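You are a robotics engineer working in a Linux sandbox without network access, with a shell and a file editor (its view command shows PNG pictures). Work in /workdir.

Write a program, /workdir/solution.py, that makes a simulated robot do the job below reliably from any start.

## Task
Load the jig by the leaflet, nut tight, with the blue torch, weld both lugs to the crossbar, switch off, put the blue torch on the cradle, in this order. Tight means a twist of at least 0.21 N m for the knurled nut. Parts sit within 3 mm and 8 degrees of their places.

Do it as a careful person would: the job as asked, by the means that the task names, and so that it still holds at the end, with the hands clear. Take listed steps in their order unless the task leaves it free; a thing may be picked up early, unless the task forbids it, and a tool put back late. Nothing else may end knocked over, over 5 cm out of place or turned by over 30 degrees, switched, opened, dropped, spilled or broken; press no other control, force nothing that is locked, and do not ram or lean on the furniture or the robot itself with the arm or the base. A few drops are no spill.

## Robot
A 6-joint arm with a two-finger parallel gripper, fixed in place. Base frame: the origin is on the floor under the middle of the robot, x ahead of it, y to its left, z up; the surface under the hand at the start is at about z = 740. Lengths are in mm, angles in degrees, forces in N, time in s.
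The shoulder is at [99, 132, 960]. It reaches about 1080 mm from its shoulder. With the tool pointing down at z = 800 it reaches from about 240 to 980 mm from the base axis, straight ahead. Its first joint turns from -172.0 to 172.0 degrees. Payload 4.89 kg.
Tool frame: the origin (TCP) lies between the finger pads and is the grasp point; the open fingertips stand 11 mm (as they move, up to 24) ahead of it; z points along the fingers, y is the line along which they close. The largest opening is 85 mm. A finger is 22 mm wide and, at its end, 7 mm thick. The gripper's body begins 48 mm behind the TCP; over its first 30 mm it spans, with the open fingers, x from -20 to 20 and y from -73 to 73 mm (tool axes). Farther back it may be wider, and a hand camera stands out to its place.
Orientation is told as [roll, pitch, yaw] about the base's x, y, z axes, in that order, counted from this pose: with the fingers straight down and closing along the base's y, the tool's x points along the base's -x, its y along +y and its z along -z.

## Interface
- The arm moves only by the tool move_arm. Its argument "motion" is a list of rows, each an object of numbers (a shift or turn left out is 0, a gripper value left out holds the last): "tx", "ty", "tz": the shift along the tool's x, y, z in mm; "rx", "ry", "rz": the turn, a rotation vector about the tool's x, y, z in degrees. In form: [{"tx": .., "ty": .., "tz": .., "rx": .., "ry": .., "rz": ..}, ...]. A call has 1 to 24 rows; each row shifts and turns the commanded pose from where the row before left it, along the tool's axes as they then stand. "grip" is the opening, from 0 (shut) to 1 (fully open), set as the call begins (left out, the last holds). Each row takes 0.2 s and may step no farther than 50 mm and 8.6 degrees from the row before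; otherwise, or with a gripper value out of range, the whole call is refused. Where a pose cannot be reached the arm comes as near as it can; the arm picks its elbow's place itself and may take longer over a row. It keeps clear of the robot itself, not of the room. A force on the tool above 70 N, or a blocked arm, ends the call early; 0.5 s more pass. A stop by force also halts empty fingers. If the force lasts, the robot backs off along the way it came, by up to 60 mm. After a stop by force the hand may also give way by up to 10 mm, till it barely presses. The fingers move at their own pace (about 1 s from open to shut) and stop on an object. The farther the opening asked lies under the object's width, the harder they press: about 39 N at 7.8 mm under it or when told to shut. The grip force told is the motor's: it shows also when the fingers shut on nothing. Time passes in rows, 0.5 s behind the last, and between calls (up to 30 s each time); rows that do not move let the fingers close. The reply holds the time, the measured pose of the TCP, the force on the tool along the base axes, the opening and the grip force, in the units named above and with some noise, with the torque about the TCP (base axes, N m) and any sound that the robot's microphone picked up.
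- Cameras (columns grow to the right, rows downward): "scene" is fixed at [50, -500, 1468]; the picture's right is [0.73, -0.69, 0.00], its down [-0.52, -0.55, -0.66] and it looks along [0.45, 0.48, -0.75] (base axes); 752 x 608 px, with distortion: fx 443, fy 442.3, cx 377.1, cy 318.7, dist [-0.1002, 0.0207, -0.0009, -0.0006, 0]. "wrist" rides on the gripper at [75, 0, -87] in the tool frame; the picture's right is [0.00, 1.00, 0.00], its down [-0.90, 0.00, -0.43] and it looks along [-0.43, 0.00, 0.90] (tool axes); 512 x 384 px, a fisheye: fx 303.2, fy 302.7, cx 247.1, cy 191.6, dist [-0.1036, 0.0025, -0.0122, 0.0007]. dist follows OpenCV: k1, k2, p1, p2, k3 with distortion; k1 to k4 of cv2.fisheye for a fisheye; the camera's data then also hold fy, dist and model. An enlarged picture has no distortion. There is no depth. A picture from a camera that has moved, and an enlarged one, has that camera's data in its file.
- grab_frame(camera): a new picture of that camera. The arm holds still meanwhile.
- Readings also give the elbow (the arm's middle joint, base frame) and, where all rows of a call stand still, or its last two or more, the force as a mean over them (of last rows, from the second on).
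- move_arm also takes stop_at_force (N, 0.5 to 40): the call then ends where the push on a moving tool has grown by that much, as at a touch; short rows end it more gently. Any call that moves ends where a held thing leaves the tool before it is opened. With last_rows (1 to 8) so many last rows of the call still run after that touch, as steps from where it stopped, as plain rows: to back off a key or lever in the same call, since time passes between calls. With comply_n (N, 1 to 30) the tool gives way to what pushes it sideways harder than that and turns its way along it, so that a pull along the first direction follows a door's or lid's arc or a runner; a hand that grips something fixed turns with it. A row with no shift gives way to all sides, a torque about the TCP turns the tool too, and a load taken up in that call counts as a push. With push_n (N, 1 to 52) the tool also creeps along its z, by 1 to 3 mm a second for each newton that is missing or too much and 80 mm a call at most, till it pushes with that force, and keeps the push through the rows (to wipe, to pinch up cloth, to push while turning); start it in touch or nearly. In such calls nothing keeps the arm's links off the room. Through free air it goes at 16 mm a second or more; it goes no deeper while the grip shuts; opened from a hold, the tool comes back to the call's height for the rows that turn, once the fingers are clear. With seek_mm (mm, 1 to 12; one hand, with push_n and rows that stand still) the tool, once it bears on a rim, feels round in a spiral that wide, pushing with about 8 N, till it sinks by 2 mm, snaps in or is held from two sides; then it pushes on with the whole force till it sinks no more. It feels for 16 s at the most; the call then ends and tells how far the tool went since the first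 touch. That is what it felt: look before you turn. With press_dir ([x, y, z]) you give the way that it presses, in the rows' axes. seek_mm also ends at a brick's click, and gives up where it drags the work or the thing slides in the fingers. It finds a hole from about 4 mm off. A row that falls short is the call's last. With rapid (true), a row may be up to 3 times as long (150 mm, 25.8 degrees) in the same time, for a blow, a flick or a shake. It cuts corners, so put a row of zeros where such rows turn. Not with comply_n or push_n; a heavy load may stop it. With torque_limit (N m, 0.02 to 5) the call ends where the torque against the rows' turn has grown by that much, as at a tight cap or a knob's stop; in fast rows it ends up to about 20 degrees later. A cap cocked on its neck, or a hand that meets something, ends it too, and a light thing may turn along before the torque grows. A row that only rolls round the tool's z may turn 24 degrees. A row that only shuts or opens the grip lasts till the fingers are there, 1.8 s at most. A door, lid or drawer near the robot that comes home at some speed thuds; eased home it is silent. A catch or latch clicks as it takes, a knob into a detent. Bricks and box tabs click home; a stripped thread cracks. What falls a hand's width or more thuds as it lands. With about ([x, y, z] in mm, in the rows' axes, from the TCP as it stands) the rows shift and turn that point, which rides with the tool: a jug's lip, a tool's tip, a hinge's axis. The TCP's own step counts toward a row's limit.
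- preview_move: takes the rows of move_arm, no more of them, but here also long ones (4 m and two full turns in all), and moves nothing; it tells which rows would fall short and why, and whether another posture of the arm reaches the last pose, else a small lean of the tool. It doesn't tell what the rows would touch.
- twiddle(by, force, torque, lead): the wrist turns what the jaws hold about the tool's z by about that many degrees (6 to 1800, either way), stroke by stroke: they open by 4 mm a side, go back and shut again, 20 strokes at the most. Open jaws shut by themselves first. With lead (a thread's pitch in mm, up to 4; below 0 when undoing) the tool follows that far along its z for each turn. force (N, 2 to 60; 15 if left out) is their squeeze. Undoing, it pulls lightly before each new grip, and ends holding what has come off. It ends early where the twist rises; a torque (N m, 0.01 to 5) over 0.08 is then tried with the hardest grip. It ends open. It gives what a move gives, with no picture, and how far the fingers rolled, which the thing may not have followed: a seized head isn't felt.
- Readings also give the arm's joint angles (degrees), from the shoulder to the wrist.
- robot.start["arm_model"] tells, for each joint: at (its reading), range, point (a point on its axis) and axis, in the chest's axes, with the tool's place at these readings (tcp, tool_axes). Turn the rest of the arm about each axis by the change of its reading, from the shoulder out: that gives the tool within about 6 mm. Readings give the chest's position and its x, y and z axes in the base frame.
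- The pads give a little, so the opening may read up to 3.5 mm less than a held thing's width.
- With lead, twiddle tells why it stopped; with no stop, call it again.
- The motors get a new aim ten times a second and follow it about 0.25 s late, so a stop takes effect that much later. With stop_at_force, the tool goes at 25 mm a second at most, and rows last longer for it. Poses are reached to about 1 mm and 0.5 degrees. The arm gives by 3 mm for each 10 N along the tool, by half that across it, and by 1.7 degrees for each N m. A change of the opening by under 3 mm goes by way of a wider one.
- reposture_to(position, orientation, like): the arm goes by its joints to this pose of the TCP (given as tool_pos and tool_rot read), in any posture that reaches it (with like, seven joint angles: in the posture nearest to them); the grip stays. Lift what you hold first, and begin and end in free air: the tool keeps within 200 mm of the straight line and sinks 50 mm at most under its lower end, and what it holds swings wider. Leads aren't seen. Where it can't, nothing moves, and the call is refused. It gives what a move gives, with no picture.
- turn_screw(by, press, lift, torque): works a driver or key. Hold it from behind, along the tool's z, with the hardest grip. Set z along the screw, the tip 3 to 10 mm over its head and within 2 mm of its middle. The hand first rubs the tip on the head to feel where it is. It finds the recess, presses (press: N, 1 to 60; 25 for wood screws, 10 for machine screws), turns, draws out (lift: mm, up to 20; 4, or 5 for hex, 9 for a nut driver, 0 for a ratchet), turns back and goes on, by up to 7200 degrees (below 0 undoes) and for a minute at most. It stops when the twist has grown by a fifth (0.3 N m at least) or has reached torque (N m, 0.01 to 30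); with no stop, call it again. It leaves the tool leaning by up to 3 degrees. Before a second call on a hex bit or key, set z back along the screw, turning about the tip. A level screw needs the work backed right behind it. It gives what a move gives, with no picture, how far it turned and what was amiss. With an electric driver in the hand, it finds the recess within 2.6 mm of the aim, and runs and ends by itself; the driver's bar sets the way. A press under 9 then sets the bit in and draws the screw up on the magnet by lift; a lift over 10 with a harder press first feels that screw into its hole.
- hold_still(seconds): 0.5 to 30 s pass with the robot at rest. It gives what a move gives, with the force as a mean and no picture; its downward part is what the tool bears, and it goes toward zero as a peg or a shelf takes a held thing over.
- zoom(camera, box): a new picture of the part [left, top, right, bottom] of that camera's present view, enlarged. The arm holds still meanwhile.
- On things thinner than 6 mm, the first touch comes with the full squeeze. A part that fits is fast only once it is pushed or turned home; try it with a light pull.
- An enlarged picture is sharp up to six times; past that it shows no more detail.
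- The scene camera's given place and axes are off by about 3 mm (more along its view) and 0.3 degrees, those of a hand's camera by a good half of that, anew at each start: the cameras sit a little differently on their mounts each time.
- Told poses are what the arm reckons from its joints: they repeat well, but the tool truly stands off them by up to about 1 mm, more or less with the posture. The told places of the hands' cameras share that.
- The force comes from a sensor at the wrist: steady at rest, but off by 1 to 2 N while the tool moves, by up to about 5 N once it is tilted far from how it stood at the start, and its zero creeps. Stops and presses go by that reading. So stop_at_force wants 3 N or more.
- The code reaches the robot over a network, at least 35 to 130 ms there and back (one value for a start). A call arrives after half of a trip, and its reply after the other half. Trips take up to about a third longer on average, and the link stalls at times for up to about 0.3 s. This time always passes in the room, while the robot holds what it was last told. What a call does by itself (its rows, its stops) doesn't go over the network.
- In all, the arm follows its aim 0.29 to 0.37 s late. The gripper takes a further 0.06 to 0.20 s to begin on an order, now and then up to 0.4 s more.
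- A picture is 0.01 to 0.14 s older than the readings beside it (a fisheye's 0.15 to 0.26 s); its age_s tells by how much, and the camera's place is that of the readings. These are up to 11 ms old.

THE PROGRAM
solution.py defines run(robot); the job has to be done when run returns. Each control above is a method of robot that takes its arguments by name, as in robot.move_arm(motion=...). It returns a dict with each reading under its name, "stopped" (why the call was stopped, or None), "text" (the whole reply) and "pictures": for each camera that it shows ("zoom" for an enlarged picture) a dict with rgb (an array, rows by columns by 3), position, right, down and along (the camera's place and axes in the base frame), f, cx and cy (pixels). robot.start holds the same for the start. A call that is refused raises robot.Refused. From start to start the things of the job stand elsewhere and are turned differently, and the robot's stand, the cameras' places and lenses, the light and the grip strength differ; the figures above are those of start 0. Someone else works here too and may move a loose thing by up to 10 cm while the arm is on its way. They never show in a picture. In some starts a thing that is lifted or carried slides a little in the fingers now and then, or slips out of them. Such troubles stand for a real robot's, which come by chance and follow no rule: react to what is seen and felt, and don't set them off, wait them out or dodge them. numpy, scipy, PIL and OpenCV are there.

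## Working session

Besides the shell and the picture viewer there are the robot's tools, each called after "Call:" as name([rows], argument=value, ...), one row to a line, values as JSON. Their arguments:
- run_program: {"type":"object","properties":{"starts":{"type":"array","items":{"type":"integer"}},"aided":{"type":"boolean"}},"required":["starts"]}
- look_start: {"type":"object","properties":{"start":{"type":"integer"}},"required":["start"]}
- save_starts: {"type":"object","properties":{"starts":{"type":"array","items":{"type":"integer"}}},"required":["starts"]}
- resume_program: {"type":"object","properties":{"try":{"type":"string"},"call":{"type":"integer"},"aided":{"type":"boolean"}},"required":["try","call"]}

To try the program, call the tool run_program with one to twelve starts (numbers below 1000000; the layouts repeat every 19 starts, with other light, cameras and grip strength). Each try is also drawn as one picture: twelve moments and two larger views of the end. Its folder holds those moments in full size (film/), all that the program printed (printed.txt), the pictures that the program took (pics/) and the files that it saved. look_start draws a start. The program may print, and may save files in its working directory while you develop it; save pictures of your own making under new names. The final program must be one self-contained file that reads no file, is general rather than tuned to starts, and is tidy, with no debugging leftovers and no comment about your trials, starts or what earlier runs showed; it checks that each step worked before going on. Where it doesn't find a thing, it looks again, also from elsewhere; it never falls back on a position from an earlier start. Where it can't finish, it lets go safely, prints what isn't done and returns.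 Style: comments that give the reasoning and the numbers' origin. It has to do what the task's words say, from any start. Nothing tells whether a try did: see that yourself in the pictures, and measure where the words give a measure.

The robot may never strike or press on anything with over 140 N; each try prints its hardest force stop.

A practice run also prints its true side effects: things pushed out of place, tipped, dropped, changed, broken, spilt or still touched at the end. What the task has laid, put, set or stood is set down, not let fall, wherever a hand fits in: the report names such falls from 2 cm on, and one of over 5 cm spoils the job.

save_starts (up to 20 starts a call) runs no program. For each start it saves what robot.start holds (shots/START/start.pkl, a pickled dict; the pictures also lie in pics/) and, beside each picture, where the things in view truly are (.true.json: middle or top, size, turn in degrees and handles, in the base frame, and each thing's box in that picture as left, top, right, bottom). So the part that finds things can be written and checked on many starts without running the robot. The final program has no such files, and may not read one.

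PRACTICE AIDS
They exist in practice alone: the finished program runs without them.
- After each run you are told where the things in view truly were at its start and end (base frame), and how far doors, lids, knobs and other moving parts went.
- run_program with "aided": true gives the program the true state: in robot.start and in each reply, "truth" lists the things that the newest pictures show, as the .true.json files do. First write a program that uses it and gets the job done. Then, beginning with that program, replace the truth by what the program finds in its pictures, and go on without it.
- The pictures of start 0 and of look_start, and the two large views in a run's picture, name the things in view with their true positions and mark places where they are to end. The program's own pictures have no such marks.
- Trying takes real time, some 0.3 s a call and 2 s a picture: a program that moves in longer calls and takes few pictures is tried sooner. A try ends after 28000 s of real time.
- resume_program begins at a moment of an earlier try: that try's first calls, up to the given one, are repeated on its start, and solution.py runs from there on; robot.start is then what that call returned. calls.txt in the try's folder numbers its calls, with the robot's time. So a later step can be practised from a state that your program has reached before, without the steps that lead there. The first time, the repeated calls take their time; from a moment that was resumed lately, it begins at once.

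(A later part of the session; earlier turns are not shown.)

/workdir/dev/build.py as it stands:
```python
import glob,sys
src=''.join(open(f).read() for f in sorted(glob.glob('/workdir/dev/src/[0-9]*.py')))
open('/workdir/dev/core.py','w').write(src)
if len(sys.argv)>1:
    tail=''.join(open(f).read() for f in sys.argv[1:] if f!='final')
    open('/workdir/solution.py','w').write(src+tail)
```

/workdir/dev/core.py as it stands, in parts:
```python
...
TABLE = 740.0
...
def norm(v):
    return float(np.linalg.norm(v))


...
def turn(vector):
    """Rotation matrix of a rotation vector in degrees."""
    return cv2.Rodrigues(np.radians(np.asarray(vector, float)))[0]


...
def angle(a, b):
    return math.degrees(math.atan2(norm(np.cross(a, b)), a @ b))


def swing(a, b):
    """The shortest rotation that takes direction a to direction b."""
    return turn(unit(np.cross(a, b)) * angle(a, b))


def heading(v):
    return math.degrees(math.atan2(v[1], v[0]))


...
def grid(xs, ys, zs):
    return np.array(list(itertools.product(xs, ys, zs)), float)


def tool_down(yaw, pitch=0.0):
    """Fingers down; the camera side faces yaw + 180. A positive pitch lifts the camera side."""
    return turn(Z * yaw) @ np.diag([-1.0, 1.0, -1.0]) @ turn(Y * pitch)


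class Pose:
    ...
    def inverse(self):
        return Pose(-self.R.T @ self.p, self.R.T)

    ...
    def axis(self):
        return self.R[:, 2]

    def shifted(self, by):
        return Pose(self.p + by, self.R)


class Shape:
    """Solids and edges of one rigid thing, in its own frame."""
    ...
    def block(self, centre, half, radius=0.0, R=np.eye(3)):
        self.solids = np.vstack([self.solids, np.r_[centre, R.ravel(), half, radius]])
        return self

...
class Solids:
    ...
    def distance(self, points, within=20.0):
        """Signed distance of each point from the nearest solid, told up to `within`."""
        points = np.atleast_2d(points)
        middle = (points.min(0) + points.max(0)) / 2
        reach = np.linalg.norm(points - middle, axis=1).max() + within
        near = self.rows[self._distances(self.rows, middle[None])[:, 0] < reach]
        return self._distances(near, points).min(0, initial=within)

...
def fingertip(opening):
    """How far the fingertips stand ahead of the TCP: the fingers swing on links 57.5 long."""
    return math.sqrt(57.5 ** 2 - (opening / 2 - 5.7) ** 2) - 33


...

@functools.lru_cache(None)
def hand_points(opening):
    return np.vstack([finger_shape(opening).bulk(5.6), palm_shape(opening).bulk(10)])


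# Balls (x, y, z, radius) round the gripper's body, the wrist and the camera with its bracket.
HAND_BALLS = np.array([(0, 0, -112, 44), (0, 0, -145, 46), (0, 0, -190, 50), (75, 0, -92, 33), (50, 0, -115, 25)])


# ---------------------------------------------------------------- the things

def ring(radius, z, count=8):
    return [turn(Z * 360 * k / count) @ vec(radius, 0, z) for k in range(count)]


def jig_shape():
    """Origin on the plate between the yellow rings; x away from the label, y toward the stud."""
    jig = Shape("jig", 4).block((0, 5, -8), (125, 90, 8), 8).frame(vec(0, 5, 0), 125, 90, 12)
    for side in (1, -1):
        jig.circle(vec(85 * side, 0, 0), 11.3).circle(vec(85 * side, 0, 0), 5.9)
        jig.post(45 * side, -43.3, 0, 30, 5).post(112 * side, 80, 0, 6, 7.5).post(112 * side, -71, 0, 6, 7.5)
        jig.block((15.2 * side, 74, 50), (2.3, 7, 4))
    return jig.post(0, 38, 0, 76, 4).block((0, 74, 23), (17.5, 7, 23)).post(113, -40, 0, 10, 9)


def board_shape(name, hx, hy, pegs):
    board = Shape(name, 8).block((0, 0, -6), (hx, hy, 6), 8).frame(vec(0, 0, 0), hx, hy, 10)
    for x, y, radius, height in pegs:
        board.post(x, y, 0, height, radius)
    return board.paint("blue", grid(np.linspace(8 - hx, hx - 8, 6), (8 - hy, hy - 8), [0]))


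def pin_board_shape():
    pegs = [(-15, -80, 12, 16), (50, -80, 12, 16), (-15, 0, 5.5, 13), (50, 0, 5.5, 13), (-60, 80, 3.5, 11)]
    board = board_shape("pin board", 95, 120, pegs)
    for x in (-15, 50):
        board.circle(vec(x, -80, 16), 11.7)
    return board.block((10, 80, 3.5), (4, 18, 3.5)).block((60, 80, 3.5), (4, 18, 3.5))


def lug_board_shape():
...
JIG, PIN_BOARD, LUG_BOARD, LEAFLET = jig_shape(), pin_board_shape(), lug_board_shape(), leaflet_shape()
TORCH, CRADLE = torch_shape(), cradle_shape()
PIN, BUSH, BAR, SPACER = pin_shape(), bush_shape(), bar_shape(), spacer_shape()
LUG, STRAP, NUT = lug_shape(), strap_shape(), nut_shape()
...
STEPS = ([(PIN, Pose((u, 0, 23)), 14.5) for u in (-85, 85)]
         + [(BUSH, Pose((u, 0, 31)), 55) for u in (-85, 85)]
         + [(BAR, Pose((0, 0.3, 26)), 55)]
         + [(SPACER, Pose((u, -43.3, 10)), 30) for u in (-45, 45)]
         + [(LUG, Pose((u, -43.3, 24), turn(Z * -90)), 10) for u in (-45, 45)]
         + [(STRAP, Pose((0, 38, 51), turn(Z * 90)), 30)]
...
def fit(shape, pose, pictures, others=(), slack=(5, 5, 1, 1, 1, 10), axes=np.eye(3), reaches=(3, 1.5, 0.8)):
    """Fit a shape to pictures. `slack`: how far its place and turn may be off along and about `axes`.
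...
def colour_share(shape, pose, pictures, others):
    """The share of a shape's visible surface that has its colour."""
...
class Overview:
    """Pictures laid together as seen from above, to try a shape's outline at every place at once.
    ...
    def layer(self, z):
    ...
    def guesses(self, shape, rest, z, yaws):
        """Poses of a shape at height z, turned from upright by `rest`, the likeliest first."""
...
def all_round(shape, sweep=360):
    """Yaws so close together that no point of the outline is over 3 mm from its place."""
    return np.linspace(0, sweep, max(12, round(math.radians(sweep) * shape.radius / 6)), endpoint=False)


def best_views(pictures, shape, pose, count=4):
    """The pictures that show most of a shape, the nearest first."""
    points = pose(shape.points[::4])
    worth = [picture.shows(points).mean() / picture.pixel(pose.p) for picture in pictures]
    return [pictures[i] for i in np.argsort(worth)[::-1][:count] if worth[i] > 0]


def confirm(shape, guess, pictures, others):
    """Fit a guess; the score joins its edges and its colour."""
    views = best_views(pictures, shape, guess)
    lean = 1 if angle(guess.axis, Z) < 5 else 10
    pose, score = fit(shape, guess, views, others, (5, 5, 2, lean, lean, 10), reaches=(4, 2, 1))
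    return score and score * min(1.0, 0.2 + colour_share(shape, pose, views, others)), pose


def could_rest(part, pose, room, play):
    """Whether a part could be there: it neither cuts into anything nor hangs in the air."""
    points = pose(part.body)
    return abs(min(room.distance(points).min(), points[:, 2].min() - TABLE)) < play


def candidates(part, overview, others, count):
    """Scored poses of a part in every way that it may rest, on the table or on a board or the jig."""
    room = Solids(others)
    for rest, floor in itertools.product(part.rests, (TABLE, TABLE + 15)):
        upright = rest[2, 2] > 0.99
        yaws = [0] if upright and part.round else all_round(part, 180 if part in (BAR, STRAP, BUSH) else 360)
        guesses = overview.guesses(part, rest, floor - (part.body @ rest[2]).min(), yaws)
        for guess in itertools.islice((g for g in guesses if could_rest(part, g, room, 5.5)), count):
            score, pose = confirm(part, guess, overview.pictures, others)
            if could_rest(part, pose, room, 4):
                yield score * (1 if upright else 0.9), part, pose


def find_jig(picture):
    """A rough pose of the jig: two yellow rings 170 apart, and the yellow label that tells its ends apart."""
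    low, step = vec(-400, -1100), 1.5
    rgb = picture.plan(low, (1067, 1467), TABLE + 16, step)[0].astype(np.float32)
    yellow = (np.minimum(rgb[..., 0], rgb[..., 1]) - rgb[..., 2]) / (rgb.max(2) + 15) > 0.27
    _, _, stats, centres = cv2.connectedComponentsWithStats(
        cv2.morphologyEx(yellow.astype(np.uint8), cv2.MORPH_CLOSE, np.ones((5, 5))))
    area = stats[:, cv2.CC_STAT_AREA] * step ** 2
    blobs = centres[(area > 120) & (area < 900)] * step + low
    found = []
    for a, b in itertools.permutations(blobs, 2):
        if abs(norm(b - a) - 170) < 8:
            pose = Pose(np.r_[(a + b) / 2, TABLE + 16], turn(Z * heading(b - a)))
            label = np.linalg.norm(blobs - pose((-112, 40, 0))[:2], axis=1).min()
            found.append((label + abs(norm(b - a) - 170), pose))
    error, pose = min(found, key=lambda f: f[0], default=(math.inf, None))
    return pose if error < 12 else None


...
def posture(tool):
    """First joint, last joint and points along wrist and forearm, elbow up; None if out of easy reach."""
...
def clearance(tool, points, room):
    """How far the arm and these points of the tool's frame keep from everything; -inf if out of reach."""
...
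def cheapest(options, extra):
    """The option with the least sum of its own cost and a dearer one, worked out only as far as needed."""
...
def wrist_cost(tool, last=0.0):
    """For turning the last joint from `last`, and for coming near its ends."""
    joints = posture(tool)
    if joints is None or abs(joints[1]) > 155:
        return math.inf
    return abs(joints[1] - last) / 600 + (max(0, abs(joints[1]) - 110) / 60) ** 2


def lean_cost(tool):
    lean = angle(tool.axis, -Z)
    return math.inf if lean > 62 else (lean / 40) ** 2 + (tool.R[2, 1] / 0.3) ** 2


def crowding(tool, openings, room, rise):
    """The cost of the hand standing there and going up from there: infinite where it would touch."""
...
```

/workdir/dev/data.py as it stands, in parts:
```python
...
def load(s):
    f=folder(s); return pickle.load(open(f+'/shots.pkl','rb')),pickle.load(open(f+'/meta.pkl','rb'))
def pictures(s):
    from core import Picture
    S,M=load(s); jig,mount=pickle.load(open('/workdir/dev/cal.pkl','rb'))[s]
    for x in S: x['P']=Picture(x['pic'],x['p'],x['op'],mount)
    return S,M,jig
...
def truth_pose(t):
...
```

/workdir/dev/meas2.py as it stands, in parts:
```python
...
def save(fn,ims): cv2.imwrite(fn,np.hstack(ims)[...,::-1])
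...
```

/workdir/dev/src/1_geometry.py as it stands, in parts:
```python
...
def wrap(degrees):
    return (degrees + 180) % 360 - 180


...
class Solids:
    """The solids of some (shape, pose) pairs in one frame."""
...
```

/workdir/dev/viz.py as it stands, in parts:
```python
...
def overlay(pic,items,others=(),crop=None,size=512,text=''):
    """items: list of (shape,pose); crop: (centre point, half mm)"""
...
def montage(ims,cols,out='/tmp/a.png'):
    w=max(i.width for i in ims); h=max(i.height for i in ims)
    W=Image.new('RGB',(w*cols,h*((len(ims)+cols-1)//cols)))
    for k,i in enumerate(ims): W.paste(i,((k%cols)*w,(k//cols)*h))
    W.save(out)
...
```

```bash
cd /workdir; cat > /tmp/t8.py <<'E'
import sys; sys.path.insert(0,'/workdir/dev')
from viz import *; from data import *
import core,time
s=23
S,M,jig=pictures(s); pics=[x['P'] for x in S[4:14]]
T=[(getattr(core,NAMES[t['name']]),truth_pose(t),t) for t in M['things'].values() if t['name'] in NAMES]
c=jig([[-230,-650,0],[380,650,0],[-230,650,0],[380,-650,0]]); ov=Overview(pics,c.mean(0),(c.max(0)-c.min(0))[:2]/2)
others=[(JIG,jig)]+[(a,b) for a,b,t in T if not isinstance(a,Part)]
for p in (BAR,PIN):
    print([ (jig.inverse(b.p).round(),t['tilt']) for a,b,t in T if a is p])
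    for sc,sh,q in sorted(candidates(p,ov,others,8),key=lambda c:-c[0])[:6]: print(p.name,round(sc,2),jig.inverse(q.p).round(),round(angle(q.axis,Z)))
b=[b for a,b,t in T if a is BAR][0]
print(confirm(BAR,b,pics,others)[0])
ims=[overlay(P,[(BAR,b)],others,crop=(b.p,150),size=450) for P in best_views(pics,BAR,b,2)]
for a,b,t in T:
    if a is PIN: ims+=[overlay(P,[(PIN,b)],others,crop=(b.p,70),size=450) for P in best_views(pics,PIN,b,2)]; print(confirm(PIN,b,pics,others)[0])
montage(ims,3)
E
OMP_NUM_THREADS=1 python3 /tmp/t8.py
```

```text
[(array([ 41., 146.,   3.]), 0)]
crossbar 0.54 [ 57. 148.   1.] 1
crossbar 0.51 [ 24. 145.   1.] 1
crossbar 0.48 [  8. 144.   1.] 1
crossbar 0.48 [ 75. 150.   1.] 1
crossbar 0.44 [ -3. 143.   1.] 1
crossbar 0.28 [289. 123.  18.] 0
[(array([161., 222.,  20.]), 0), (array([-27., -12.,  36.]), 0)]
pin 0.8 [-27. -11.  36.] 0
pin 0.39 [140. 447.  18.] 0
pin 0.37 [348. -36.  -5.] 102
pin 0.31 [-40. 141.  18.] 0
pin 0.3 [-117.   35.   10.] 97
pin 0.26 [ -51. -433.   32.] 0
0.7223037580814725
0.8235049961181002
0.7898876493610609
```

View /tmp/a.png

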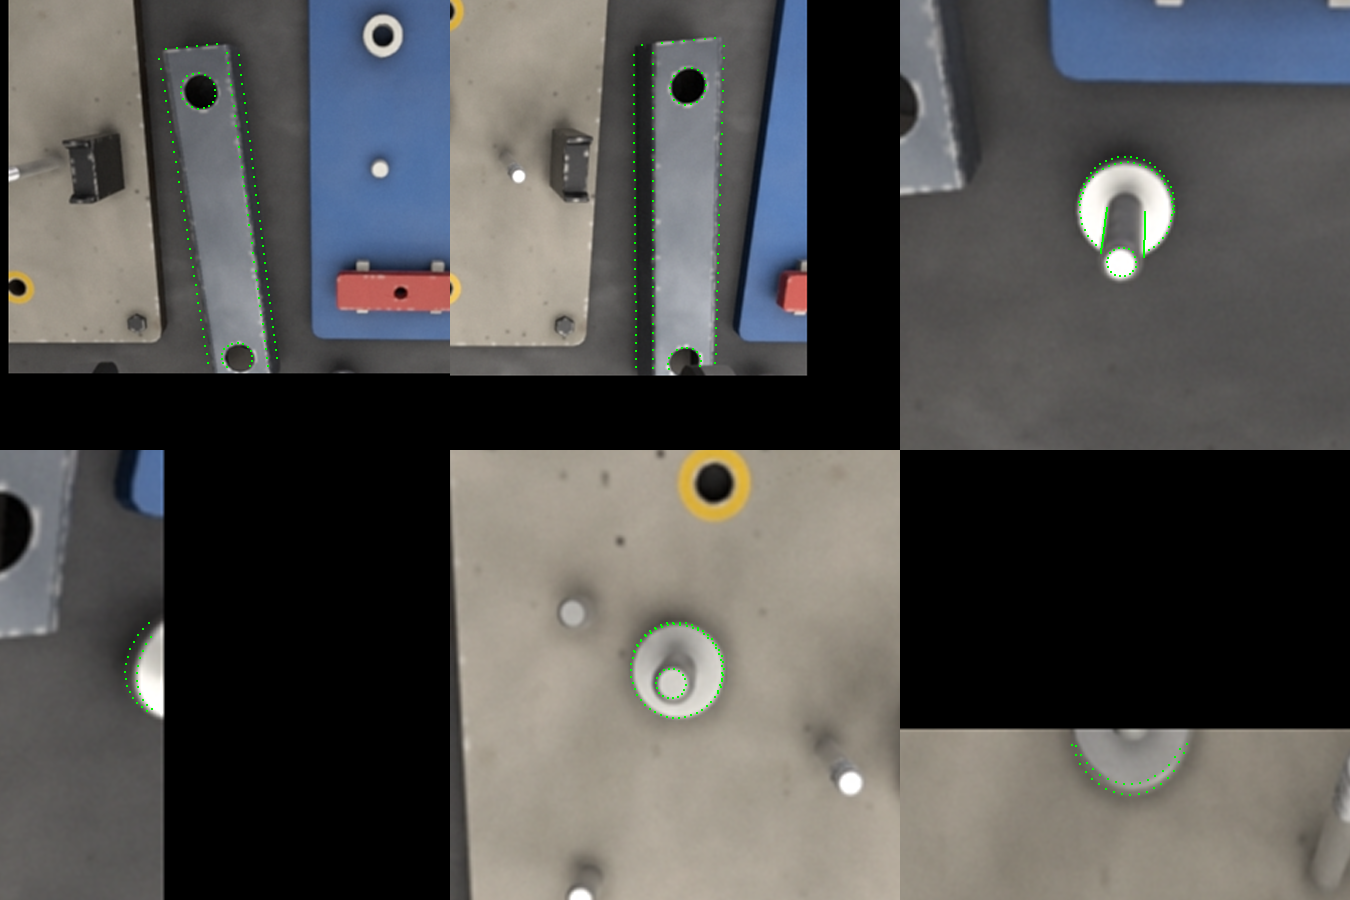

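```bash
cd /workdir; sed -i '/^for p in (BAR,PIN)/,$d' /tmp/t8.py; cat >> /tmp/t8.py <<'E'
room=Solids(others)
for p,z,yaws in ((BAR,760,all_round(BAR,180)),(PIN,777.5,[0])):
    for k,g in enumerate(itertools.islice(ov.guesses(p,np.eye(3),z,yaws),14)):
        sc,q=confirm(p,g,pics,others)
        print(p.name,k,jig.inverse(g.p).round(),could_rest(p,g,room,5.5),round(sc,2),jig.inverse(q.p).round(),could_rest(p,q,room,4))
b=[b for a,b,t in T if a is PIN][0]
L=ov.layer(760); c=((b.p[:2]-ov.low)/2).astype(int)
montage([Image.fromarray(l[c[1]-60:c[1]+60,c[0]-60:c[0]+60]).resize((240,240)).convert('RGB') for l in L],7)
E
OMP_NUM_THREADS=1 python3 /tmp/t8.py
```

```text
crossbar 0 [ 42. 147.   3.] True 0.72 [ 42. 147.   1.] False
crossbar 1 [ 24. 145.   3.] True 0.51 [ 24. 145.   1.] True
crossbar 2 [ 55. 148.   3.] True 0.54 [ 57. 148.   1.] True
crossbar 3 [  8. 144.   3.] True 0.48 [  8. 144.   1.] True
crossbar 4 [ 71. 149.   3.] True 0.48 [ 75. 150.   1.] True
crossbar 5 [ 39. 130.   3.] True 0.18 [ 41. 129.   3.] True
crossbar 6 [ 41. 159.   3.] True 0.26 [ 41. 159.   4.] True
crossbar 7 [ -3. 144.   3.] True 0.44 [ -3. 143.   1.] True
crossbar 8 [-140.   15.    3.] False 0.38 [-140.   15.    1.] False
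crossbar 9 [-140.   26.    3.] False 0.36 [-140.   25.    1.] False
crossbar 10 [-140.   -2.    3.] False 0.37 [-140.   -2.    1.] False
crossbar 11 [-140.  -13.    3.] False 0.37 [-140.  -13.    1.] False
crossbar 12 [-140.   38.    3.] False 0.33 [-140.   38.    2.] False
crossbar 13 [ 83. 151.   3.] True 0.47 [ 77. 150.   2.] True
pin 0 [162. 222.  21.] True 0.72 [160. 221.  25.] False
pin 1 [140. 448.  21.] True 0.4 [139. 447.  19.] True
pin 2 [-27. -10.  21.] False 0.69 [-27. -12.  27.] False
pin 3 [-77. 246.  21.] False 0.26 [-79. 245.  22.] False
pin 4 [-77. 311.  21.] False 0.2 [-76. 311.  21.] False
pin 5 [-112.  -73.   21.] False 0.21 [-111.  -73.   21.] False
pin 6 [-112.   83.   21.] False 0.21 [-110.   84.   21.] False
pin 7 [-43. 141.  21.] True 0.32 [-40. 141.  21.] True
pin 8 [112.  83.  21.] False 0.16 [111.  85.  22.] False
pin 9 [112. -73.  21.] False 0.13 [111. -73.  21.] False
pin 10 [ -51. -433.   21.] True 0.26 [ -51. -432.   21.] False
pin 11 [10. 80. 21.] False 0.29 [12. 80. 19.] False
pin 12 [141. 155.  21.] True 0.21 [141. 156.  20.] True
pin 13 [319. 127.  21.] False 0.27 [319. 125.  23.] False
```

View /tmp/a.png

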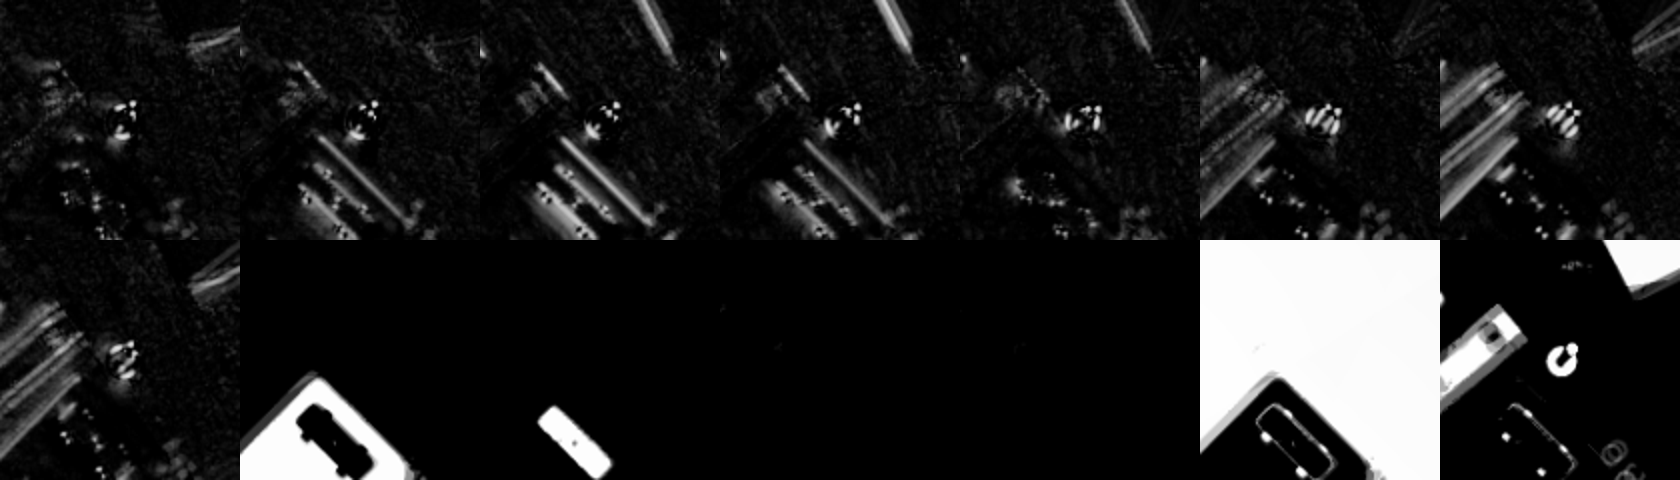

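```bash
cd /workdir; python3 - <<'E'
import re
p='dev/src/4_search.py'; s=open(p).read()
s=s.replace("(5, 5, 2, lean, lean, 10)","(5, 5, 1, lean, lean, 10)")
s=s.replace('''def could_rest(part, pose, room, play):
    """Whether a part could be there: it neither cuts into anything nor hangs in the air."""
    points = pose(part.body)
    return abs(min(room.distance(points).min(), points[:, 2].min() - TABLE)) < play
''','''def could_rest(part, pose, room):
    """Whether a part could be there: it neither cuts into anything nor hangs in the air, give or take 6.5 mm."""
    points = pose(part.body)
    return abs(min(room.distance(points).min(), points[:, 2].min() - TABLE)) < 6.5
''')
s=s.replace("could_rest(part, g, room, 5.5)","could_rest(part, g, room)").replace("could_rest(part, pose, room, 4)","could_rest(part, pose, room)")
s=s.replace('''def find_jig(picture):''','''def find_fixtures(overview, jig):
    """The boards, the leaflet and the torch on its cradle, as (shape, pose); None if the torch isn't seen."""
    found = [(JIG, jig)]
    facing = heading(jig.R[:, 0]) - 90 + np.arange(-45, 45, 1.5)  # the leaflet faces the jig
    for shape, z, yaws in ((PIN_BOARD, TABLE + 12, None), (LUG_BOARD, TABLE + 12, None),
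                           (LEAFLET, TABLE, facing), (TORCH, TABLE + 95, None)):
        guesses = overview.guesses(shape, np.eye(3), z, all_round(shape) if yaws is None else yaws)
        score, pose = max((confirm(shape, guess, overview.pictures, found) for guess in itertools.islice(guesses, 4)),
                          key=lambda c: c[0], default=(0, None))
        if score > 0.15:
            found.append((shape, pose))
        elif shape is TORCH:
            return None
    return found + [(CRADLE, pose)]


def find_parts(overview, wanted, earlier, others, false):
    """The likeliest places of the wanted parts ({part: how many}), as (part, pose), the surest first.

    `earlier` places are tried too; `false` tells where a part only seems to be.
    """
    found = []
    for count in (4, 12):
        short = [part for part in wanted if sum(p is part for p, _ in found) < wanted[part]]
        known = others + found
        options = [c for part in short for c in candidates(part, overview, known, count if part.round else count // 2)]
        for part, pose in earlier:
            score, pose = confirm(part, pose, overview.pictures, known)
            options.append((score, part, pose))
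        for score, part, pose in sorted(options, key=lambda c: -c[0]):
            if (score > 0.38 and sum(p is part for p, _ in found) < wanted.get(part, 0) and not false(part, pose)
                    and Solids(found).distance(pose(part.body)).min() > -3):
                found.append((part, pose))
    return found


def squared(part, pose):
    """The same pose, made exactly upright if it nearly is, and with a round part's x axis level."""
    R = min((pose.R @ like for like in part.likes), key=lambda R: -round(R[2, 2], 3))
    tilt = angle(R[:, 2], Z)
    if part.round:
        return Pose(pose.p, turn(Z * (heading(R[:, 2]) + 90)) @ turn(X * tilt) if tilt > 3 else np.eye(3))
    return Pose(pose.p, R if tilt > 3 else swing(R[:, 2], Z) @ R)


def pinpoint(part, guess, pictures, others):
    """A part's pose and score from close pictures, whichever way it rests near the guess."""
    options = [confirm(part, guess, pictures, others)]
    if options[0][0] < 0.75 and part.round:
        overview = Overview(pictures, guess.p, 40)
        options += [(score, pose) for score, _, pose in candidates(part, overview, others, 3)]
    pose = max(options, key=lambda o: o[0])[1]
    pose = squared(part, fit(part, pose, pictures, others, (3, 3, 3, 8, 8, 8))[0])
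    lean = 0.1 if pose.axis[2] > 0.999 else 3
    pose, score = fit(part, pose, pictures, others, (2, 2, 2, lean, lean, 3), reaches=(1, 0.6))
    return squared(part, pose), score * min(1.0, 0.3 + colour_share(part, pose, pictures, others))


def find_jig(picture):''')
open(p,'w').write(s)
E
python3 dev/build.py
cat > /tmp/t9.py <<'E'
import sys; sys.path.insert(0,'/workdir/dev')
from viz import *; from data import *
import core,time
cv2.setNumThreads(1)
for s in map(int,sys.argv[1:]):
    S,M,jig=pictures(s); pics=[x['P'] for x in S[4:14]]
    T=[(getattr(core,NAMES[t['name']]),truth_pose(t),t) for t in M['things'].values() if t['name'] in NAMES]
    t0=time.time()
    c=jig([[-230,-650,0],[380,650,0],[-230,650,0],[380,-650,0]]); ov=Overview(pics,c.mean(0),(c.max(0)-c.min(0))[:2]/2)
    out=['start %d'%s]
    fx=find_fixtures(ov,jig)
    if len(fx)<6: out.append('FIX %s'%[a.name for a,b in fx])
    decoys=Solids([(Shape().block((-112,40,0),(10,28,40)),jig),(Shape().block((0,0,-90),(75,36,40)),fx[-1][1])])
    got=find_parts(ov,{p:p.count for p in (BAR,STRAP,LUG,NUT,SPACER,PIN,BUSH)},[],fx,lambda p,q:p in (NUT,SPACER) and decoys.distance(q.p)[0]<0)
    t1=time.time()
    for sh,q in got:
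        d=min(norm(q.p-b.p) for a,b,c in T if a is sh)
        if d>8: out.append('FP %s %s/%d'%(sh.name[:3],jig.inverse(q.p).astype(int),angle(q.axis,Z)))
    for a,b,t in T:
        if isinstance(a,Part) and not any(sh is a and norm(q.p-b.p)<8 for sh,q in got): out.append('MISS %s %s'%(a.name,jig.inverse(b.p).astype(int)))
    for k in range(14,len(S),2):
        tag=S[k]['tag']; c=np.array(eval(tag[tag.index('['):])); part=getattr(core,NAMES[tag[6:tag.index('[')-1]])
        t=[t for a,b,t in T if a is part and norm(b.p-c)<1][0]
        i=min((i for i in range(len(got)) if got[i][0] is part),key=lambda i:norm(got[i][1].p-c),default=None)
        if i is None or norm(got[i][1].p-c)>30: continue
        q,sc=pinpoint(part,got[i][1],[S[k]['P'],S[k+1]['P']],fx+got[:i]+got[i+1:])
        out.append('%s %.2f %s %d/%d'%(part.name[:3],sc,(q.p-c).round(1),angle(q.axis,Z),t['tilt']) if sc<.75 or t['tilt'] or norm(q.p-c)>2 else '.')
        if sc>.4: got[i]=(part,q)
    got=[(p,squared(p,q)) for p,q in got]
    pickle.dump(([(a.name,b.p,b.R) for a,b in fx],[(a.name,b.p,b.R) for a,b in got]),open('/tmp/w%d.pkl'%s,'wb'))
    print(*out,'|',round(t1-t0),round(time.time()-t1),flush=True)
E
export OMP_NUM_THREADS=1; (python3 /tmp/t9.py 19 20 21 22 23 24 25 26 27 28 > /tmp/o1 2>&1 &  python3 /tmp/t9.py 29 30 31 32 33 34 35 36 37 > /tmp/o2 2>&1; wait); cat /tmp/o1 /tmp/o2
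```

```text
start 19 nut 0.89 [ 0.4 -0.1  1.3] 49/49 . bus 0.76 [-0.1 -0.8  0.9] 89/90 . spa 0.95 [ 0.6  0.4 -1.9] 0/0 | 20 1
start 20 . . . . | 18 0
start 21 nut 0.87 [ 0.7 -1.1 -1.1] 23/27 . . spa 0.95 [-0.5 -1.2 -2.9] 0/0 | 28 0
start 22 . bus 0.73 [ 0.1 -0.2 -1.4] 89/90 . . . spa 0.96 [ 1.  -0.9 -1.1] 32/33 | 27 2
start 23 nut 0.93 [-0.1 -0.9  2.4] 0/0 . . . | 29 0
start 24 pin 0.75 [-0.5 -0.1  1.5] 99/99 . . . . | 18 0
start 25 . . . . | 23 0
start 26 . . . spa 0.97 [ 0.9  1.4 -2.2] 0/0 | 24 0
start 27 . . . spa 0.95 [ 1.2  0.8 -2. ] 0/0 | 15 0
start 28 . bus 0.67 [ 1.1  0.1 -0.8] 89/90 . . spa 0.93 [ 1.  -1.5 -1.4] 0/0 | 23 2
start 29 . . . . | 29 0
start 30 . . . . | 29 0
start 31 . . . . | 17 0
start 32 . . . . spa 0.97 [ 0.2 -0.  -1.3] 29/30 | 28 1
start 33 . nut 0.85 [0.6 0.3 0.6] 19/24 . pin 0.75 [-0.5  0.5  1.1] 98/99 . | 28 1
start 34 nut 0.88 [0.4 0.1 1.2] 52/51 . . bus 0.84 [0.6 0.2 0.4] 89/90 . | 16 0
start 35 . nut 0.62 [-0.6 -0.7  1.2] 0/0 bus 0.87 [-1.4  0.2  1.5] 0/0 spa 0.98 [-0.4 -0.2 -2.2] 0/0 | 24 2
start 36 . . . . | 23 0
start 37 . . . . | 24 0
```

```bash
cd /workdir; python3 - <<'E'
p='dev/src/4_search.py'; s=open(p).read()
s=s.replace('''    lean = 0.1 if pose.axis[2] > 0.999 else 3
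    pose, score = fit(part, pose, pictures, others, (2, 2, 2, lean, lean, 3), reaches=(1, 0.6))
''','''    lean, rise = 0.1 if pose.axis[2] > 0.999 else 3, 2
    height = pose(part.body)[:, 2].min() - TABLE
    if height < 5:  # the table's height is better known than two pictures can tell it
        pose, rise = pose.shifted(-height * Z), 0.1
    pose, score = fit(part, pose, pictures, others, (2, 2, rise, lean, lean, 3), reaches=(1.5, 0.8))
''')
open(p,'w').write(s)
p='dev/src/6_plan.py'; s=open(p).read()
i=s.index('@functools.lru_cache(None)\ndef holds')
s=s[:i]+'''@functools.lru_cache(None)
def grips(part):
    """Ways to grip a part, as (cost, the tool in the part's frame); the pads close along the part's y."""
    found, tip, own = [], fingertip(part.width), Solids([(part, Pose())])
    yaws, pitches = ([0], np.arange(-120, 121, 7.5)) if part.round else ((0, 180), (0, 10, -10, 20, -20))
    for yaw, pitch, (rank, bite) in itertools.product(yaws, pitches, enumerate(part.bites)):
        for deeper in (0, -2, 2, 5) if abs(pitch) > 20 else [0]:
            R = tool_down(yaw, pitch)
            tool = Pose(bite - (tip - deeper) * R[:, 2], R)
            x, _, z = tool.inverse(part.flank).T
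            share = min(1.0, ((abs(x) < 11) & (z < tip) & (z > tip - 37)).sum() / part.full)
            if share > 0.35 and own.distance(tool(hand_points(part.width + 4))).min() > 1.9:
                found.append((3 * (1 - share) ** 2 + 0.04 * rank, tool))
    return found


def spins(part):
    return [Pose(R=turn(Z * a)) for a in range(0, 360, 15)] if part.round else [Pose()]


def pick_options(part, pose, last):
    """Grips on a part where it is, as (cost, (the part's pose, the grip, the opening to come with))."""
    corners = grid((-11, 11), [0], [fingertip(part.width)])
    for start, (cost, grip) in itertools.product([pose @ spin for spin in spins(part)], grips(part)):
        tool = start @ grip
        cost += lean_cost(tool)
        if cost < math.inf and tool(corners)[:, 2].min() > TABLE + 1.4:
            cost += wrist_cost(tool, last)
            for play, tight in ((16, 0), (8, 0.8)):
                yield cost + tight, (start, grip, part.width + play)


def plan_place(part, grip, goals, room):
    """The cost and the pose of the best way to have a part in this grip at one of the goals."""
    options = [(lean_cost(goal @ grip) + wrist_cost(goal @ grip), goal) for goal in goals
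               if goal.R[2] @ grip.axis < -0.45]
    return cheapest(options, lambda goal: crowding(goal @ grip, (part.width, part.width + 8), room, 60))


def alike(part, pose):
    return [pose @ spin @ Pose(R=like) for spin in spins(part) for like in part.likes]


Plan = collections.namedtuple("Plan", "cost start grip opening goal")


def plan_carry(part, pose, goals, room, last):
    """A grip that is clear both where the part is and at one of the goals, or None. `last`: the last joint now."""
    placing = functools.lru_cache(None)(lambda grip: plan_place(part, grip, goals, room))

    def rest_of_cost(option):
        start, grip, opening = option
        cost = crowding(start @ grip, (part.width, opening), room, 50)
        return cost if cost == math.inf else cost + placing(grip)[0]

    cost, option = cheapest(pick_options(part, pose, last), rest_of_cost)
    return option and Plan(cost, *option, placing(option[1])[1])
'''
open(p,'w').write(s)
E
python3 dev/build.py
cat > /tmp/t10.py <<'E'
import sys; sys.path.insert(0,'/workdir/dev')
from core import *
import core,time,pickle
SH={s.name:s for s in vars(core).values() if isinstance(s,Shape)}
def world(s):
    return [[(SH[n],Pose(p,R)) for n,p,R in L] for L in pickle.load(open('/tmp/w%d.pkl'%s,'rb'))]
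if __name__=='__main__':
  for s in map(int,sys.argv[1:]):
    fx,loose=world(s); jig=fx[0][1]; out=[]; t0=time.time()
    for part,goal,depth in STEPS:
        best=None
        for th in sorted([t for t in loose if t[0] is part],key=lambda t:norm(t[1].p-jig.p)):
            room=Solids(fx+[t for t in loose if t is not th])
            t1=time.time(); pl=plan_carry(part,th[1],alike(part,jig@goal),room,0); t1=time.time()-t1
            if pl:
                if pl.cost>1 or t1>3: out.append('%s/%d c%.1f lean %d→%d op%d t%d;'%(part.name[:3],angle(th[1].axis,Z),pl.cost,angle((pl.start@pl.grip).axis,-Z),angle((pl.goal@pl.grip).axis,-Z),pl.opening-part.width,t1))
                break
            out.append('NONE %s/%d %s t%d;'%(part.name,angle(th[1].axis,Z),jig.inverse(th[1].p).round(),t1))
        loose.remove(th); fx.append((part,jig@goal))
    print(s,*out,round(time.time()-t0),flush=True)
E
export OMP_NUM_THREADS=1; (timeout 550 python3 /tmp/t10.py 19 20 21 22 23 24 25 26 27 28 > /tmp/o1 2>&1 &  timeout 550 python3 /tmp/t10.py 29 30 31 32 33 34 35 36 37 > /tmp/o2 2>&1; wait); cat /tmp/o1 /tmp/o2
```

```text
19 bus/89 c3.2 lean 30→59 op16 t1; lug/0 c1.4 lean 0→0 op16 t0; lug/0 c1.4 lean 0→0 op16 t0; nut/49 c1.1 lean 12→37 op16 t0; 4
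20 lug/0 c1.6 lean 9→10 op16 t0; lug/0 c1.6 lean 10→10 op16 t0; 3
21 lug/0 c1.4 lean 0→0 op16 t0; lug/0 c1.6 lean 9→10 op16 t0; 4
22 bus/89 c3.3 lean 44→44 op16 t1; lug/0 c1.4 lean 10→10 op16 t0; lug/0 c1.5 lean 0→0 op16 t0; 4
23 lug/0 c1.4 lean 0→0 op16 t0; lug/0 c1.4 lean 0→0 op16 t0; 3
24 NONE pin/99 [-16. 531.  -4.] t0; lug/0 c1.4 lean 0→0 op16 t0; lug/0 c1.4 lean 0→0 op16 t0; 4
25 lug/0 c1.3 lean 10→9 op16 t0; lug/0 c1.3 lean 10→9 op16 t0; 3
26 lug/0 c1.5 lean 0→0 op16 t0; lug/0 c1.5 lean 0→0 op16 t0; 4
27 lug/0 c1.4 lean 10→9 op16 t0; lug/0 c1.3 lean 10→9 op16 t0; 3
28 bus/89 c3.2 lean 30→59 op16 t0; lug/0 c1.4 lean 10→9 op16 t0; lug/0 c1.5 lean 0→0 op16 t0; 3
29 lug/0 c1.3 lean 10→9 op16 t0; lug/0 c1.3 lean 10→9 op16 t0; 3
30 lug/0 c1.4 lean 0→0 op16 t0; lug/0 c1.4 lean 0→0 op16 t0; 3
31 lug/0 c1.3 lean 10→9 op16 t0; lug/0 c1.3 lean 10→9 op16 t0; 3
32 lug/0 c1.4 lean 0→0 op16 t0; lug/0 c1.4 lean 0→0 op16 t0; 4
33 NONE pin/98 [193.  71.  -4.] t0; NONE pin/98 [193.  71.  -4.] t0; lug/0 c1.7 lean 9→9 op16 t0; lug/0 c1.5 lean 0→0 op16 t0; 5
34 bus/89 c3.1 lean 44→45 op16 t1; lug/0 c1.3 lean 10→9 op16 t0; lug/0 c1.4 lean 0→0 op16 t0; 5
35 lug/0 c1.3 lean 10→9 op16 t0; lug/0 c1.3 lean 10→9 op16 t0; 4
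36 NONE spacer/0 [ 255. -242.   -6.] t0; NONE spacer/0 [ 255. -242.   -6.] t0; lug/0 c1.4 lean 0→0 op16 t0; lug/0 c1.4 lean 0→0 op16 t0; 5
37 lug/0 c1.4 lean 0→0 op16 t0; lug/0 c1.6 lean 9→9 op16 t0; 3
```

```bash
cd /workdir; cat > /tmp/t11.py <<'E'
import sys; sys.path.insert(0,'/tmp')
from t10 import *
for s,part in ((24,PIN),(33,PIN),(36,SPACER)):
    fx,loose=world(s); jig=fx[0][1]
    th=[t for t in loose if t[0] is part and (t[1].axis[2]<.5 or part is SPACER and jig.inverse(t[1].p)[0]>250)][0]
    room=Solids(fx+[t for t in loose if t is not th])
    print(s,th[1].p.round(),th[1].axis.round(2),'jig axis',(jig.R.T@th[1].axis).round(2))
    print([(a.name,jig.inverse(b.p).round().tolist(),round(wrap(heading(b.R[:,0])-heading(jig.R[:,0])))) for a,b in fx+loose if norm(b.p-th[1].p)<330])
    O=list(pick_options(part,th[1],0)); print(len(O),sum(c<1e9 for c,o in O))
    ok=[(c+crowding(o[0]@o[1],(part.width,o[2]),room,50),o) for c,o in O if c<1e9]
    ok=[x for x in ok if x[0]<1e9]; print(len(ok),sorted({round(angle(o[1].axis,-Z)) for c,o in ok}))
    goals=alike(part,jig@STEPS[0 if part is PIN else 5][1])
    print(sorted({round(angle(g.axis,-Z)) for c,g in grips(part) if plan_place(part,g,goals,room)[0]<1e9}))
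E
OMP_NUM_THREADS=1 python3 /tmp/t11.py; python3 - <<'E'
from PIL import Image
import glob
W=Image.new('RGB',(1504,608))
for k,s in enumerate((14,17)):
    W.paste(Image.open(glob.glob(f'/workdir/shots/{s}/pics/*scene.png')[0]),(752*k,0))
W.save('/tmp/a.png')
E
```

```text
24 [686. 601. 752.] [ 0.31  0.94 -0.16] jig axis [ 0.3   0.94 -0.16]
[('pin board', [21.0, 345.0, -5.0], -97), ('strap', [97.0, 300.0, 6.0], 82), ('bush', [12.0, 239.0, 9.0], 0), ('pin', [-16.0, 531.0, -4.0], 162)]
2412 882
252 [82, 90, 98, 105, 112, 120]
[0, 7, 15, 23, 30, 38, 45, 53, 60]
33 [ 732. -391.  752.] [ 0.61 -0.78 -0.15] jig axis [ 0.98 -0.12 -0.15]
[('jig', [0.0, 0.0, 0.0], 0), ('pin board', [0.0, 310.0, -5.0], -90), ('leaflet', [243.0, 163.0, -14.0], -84), ('spacer', [-60.0, -112.0, -7.0], 45), ('strap', [81.0, 275.0, 5.0], 90), ('crossbar', [-16.0, 145.0, 3.0], -178), ('nut', [133.0, 329.0, -5.0], 88), ('bush', [148.0, 179.0, 8.0], 45), ('pin', [193.0, 71.0, -4.0], 83)]
2448 868
200 [68, 75, 82, 90, 98, 105, 112, 120]
[0, 7, 15, 23, 30, 38, 45, 53, 60]
36 [ 448. -832.  750.] [0. 0. 1.] jig axis [ 0. -0.  1.]
[('lug board', [-13.0, -316.0, -5.0], -97), ('torch', [210.0, -331.0, 79.0], 90), ('cradle', [210.0, -331.0, 79.0], 90), ('spacer', [255.0, -242.0, -6.0], 45), ('lug', [-15.0, -339.0, 4.0], -97)]
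2256 952
0 []
[0, 7, 15, 23, 30, 38, 45, 53, 120]
```

View /tmp/a.png

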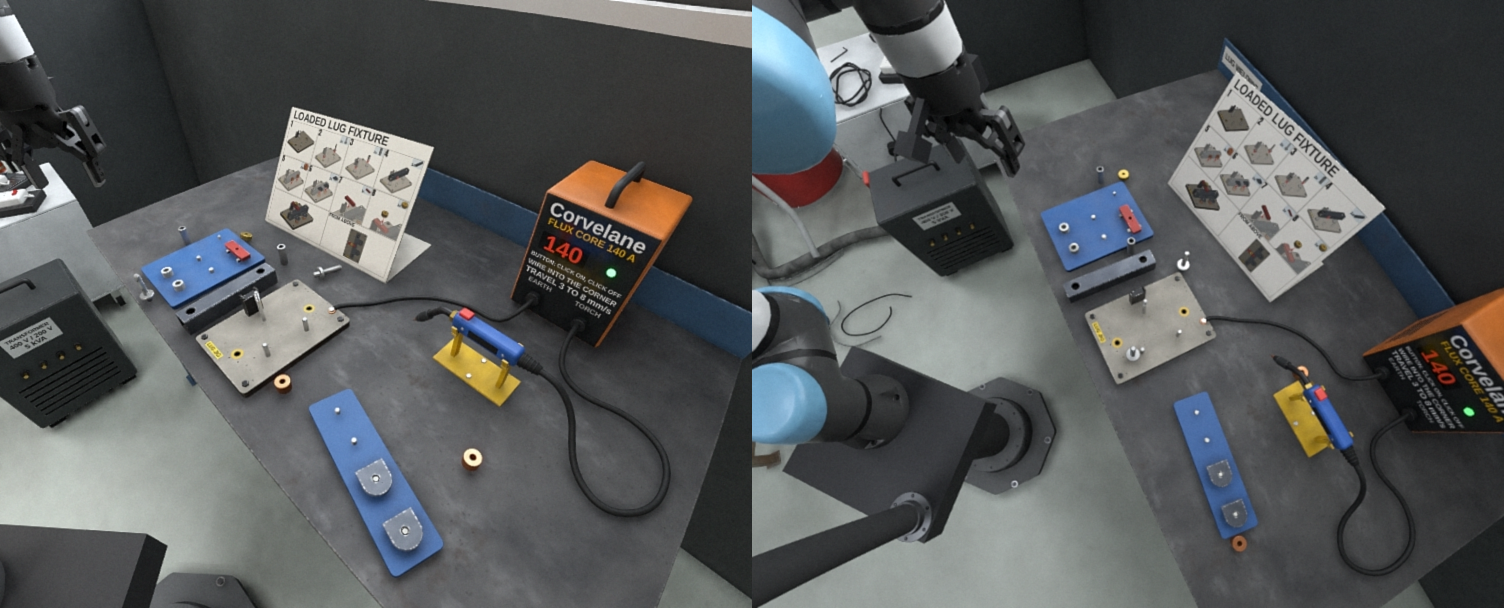

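```bash
cd /workdir; cat > /tmp/t11.py <<'E'
import sys; sys.path.insert(0,'/tmp')
from t10 import *
for s,part in ((36,SPACER),):
    fx,loose=world(s); jig=fx[0][1]
    th=[t for t in loose if t[0] is part and (t[1].axis[2]<.5 or part is SPACER and jig.inverse(t[1].p)[0]>250)][0]
    room=Solids(fx+[t for t in loose if t is not th])
    R=[]
    for c,(st,g,op) in pick_options(part,th[1],0):
        if c<1e9 and op==44:
            t=st@g; j=posture(t)
            R.append((round(clearance(t,hand_points(op),room),1),round(c,1),round(angle(t.axis,-Z)),round(heading(jig.R.T@t.R[:,0])),round(j[1]),[round(clearance(t.shifted(Z*u),hand_points(op),room),1) for u in (7,20,50)],(room.distance(t(HAND_BALLS[:,:3]),90)-HAND_BALLS[:,3]).round(),(room.distance(j[2],90)-65).round(),round(room.distance(t(hand_points(op))).min(),1)))
    for r in sorted(R,key=lambda r:-r[0])[:10]: print(*r)
E
OMP_NUM_THREADS=1 python3 /tmp/t11.py
```

```text
3.4 0.4 0 15 137 [-inf, -inf, -inf] [ 6. 25. 40. 46. 65.] [25. 25. 25. 25. 25. 25. 25.] 3.4
-0.1 1.0 15 -105 -99 [np.float64(-6.0), np.float64(-4.7), -inf] [28. 44. 40. -0. 29.] [25. 25. 25. 25. 25. 25. 25.] -5.5
-0.7 1.6 30 150 2 [np.float64(-8.4), np.float64(-12.0), np.float64(-9.6)] [-1. 28. 40. 28. 40.] [25. 25. 25. 25. 25. 25. 25.] -5.7
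-0.9 1.3 23 150 2 [np.float64(-12.9), np.float64(-12.4), np.float64(-11.1)] [-1. 28. 40. 24. 36.] [25. 25. 25. 25. 25. 25. 25.] -8.5
-1.0 2.7 45 0 153 [np.float64(-0.2), np.float64(-14.4), np.float64(-12.8)] [-1. 22. 40.  8. 16.] [25. 25. 25. 25. 25. 25. 25.] -9.1
-1.0 2.0 45 180 -27 [np.float64(-0.2), np.float64(-14.4), np.float64(-12.8)] [-1. 22. 40. 34. 46.] [25. 25. 25. 25. 25. 25. 25.] -9.1
-1.1 0.7 0 0 152 [-inf, -inf, -inf] [ 6. 25. 40. 38. 65.] [25. 25. 25. 25. 25. 25. 25.] -1.1
-1.1 1.1 38 150 2 [np.float64(-5.6), np.float64(-6.5), np.float64(-13.2)] [-1. 28. 40. 28. 39.] [25. 25. 25. 25. 25. 25. 25.] -7.6
-1.1 0.4 15 150 2 [np.float64(-9.7), np.float64(-12.4), np.float64(-11.7)] [-1. 27. 40. 18. 28.] [25. 25. 25. 25. 25. 25. 25.] -6.0
-1.1 0.1 7 165 -14 [np.float64(-7.3), np.float64(-8.9), np.float64(-5.3)] [-1. 19. 40.  9. 17.] [25. 25. 25. 25. 25. 25. 25.] -6.9
```

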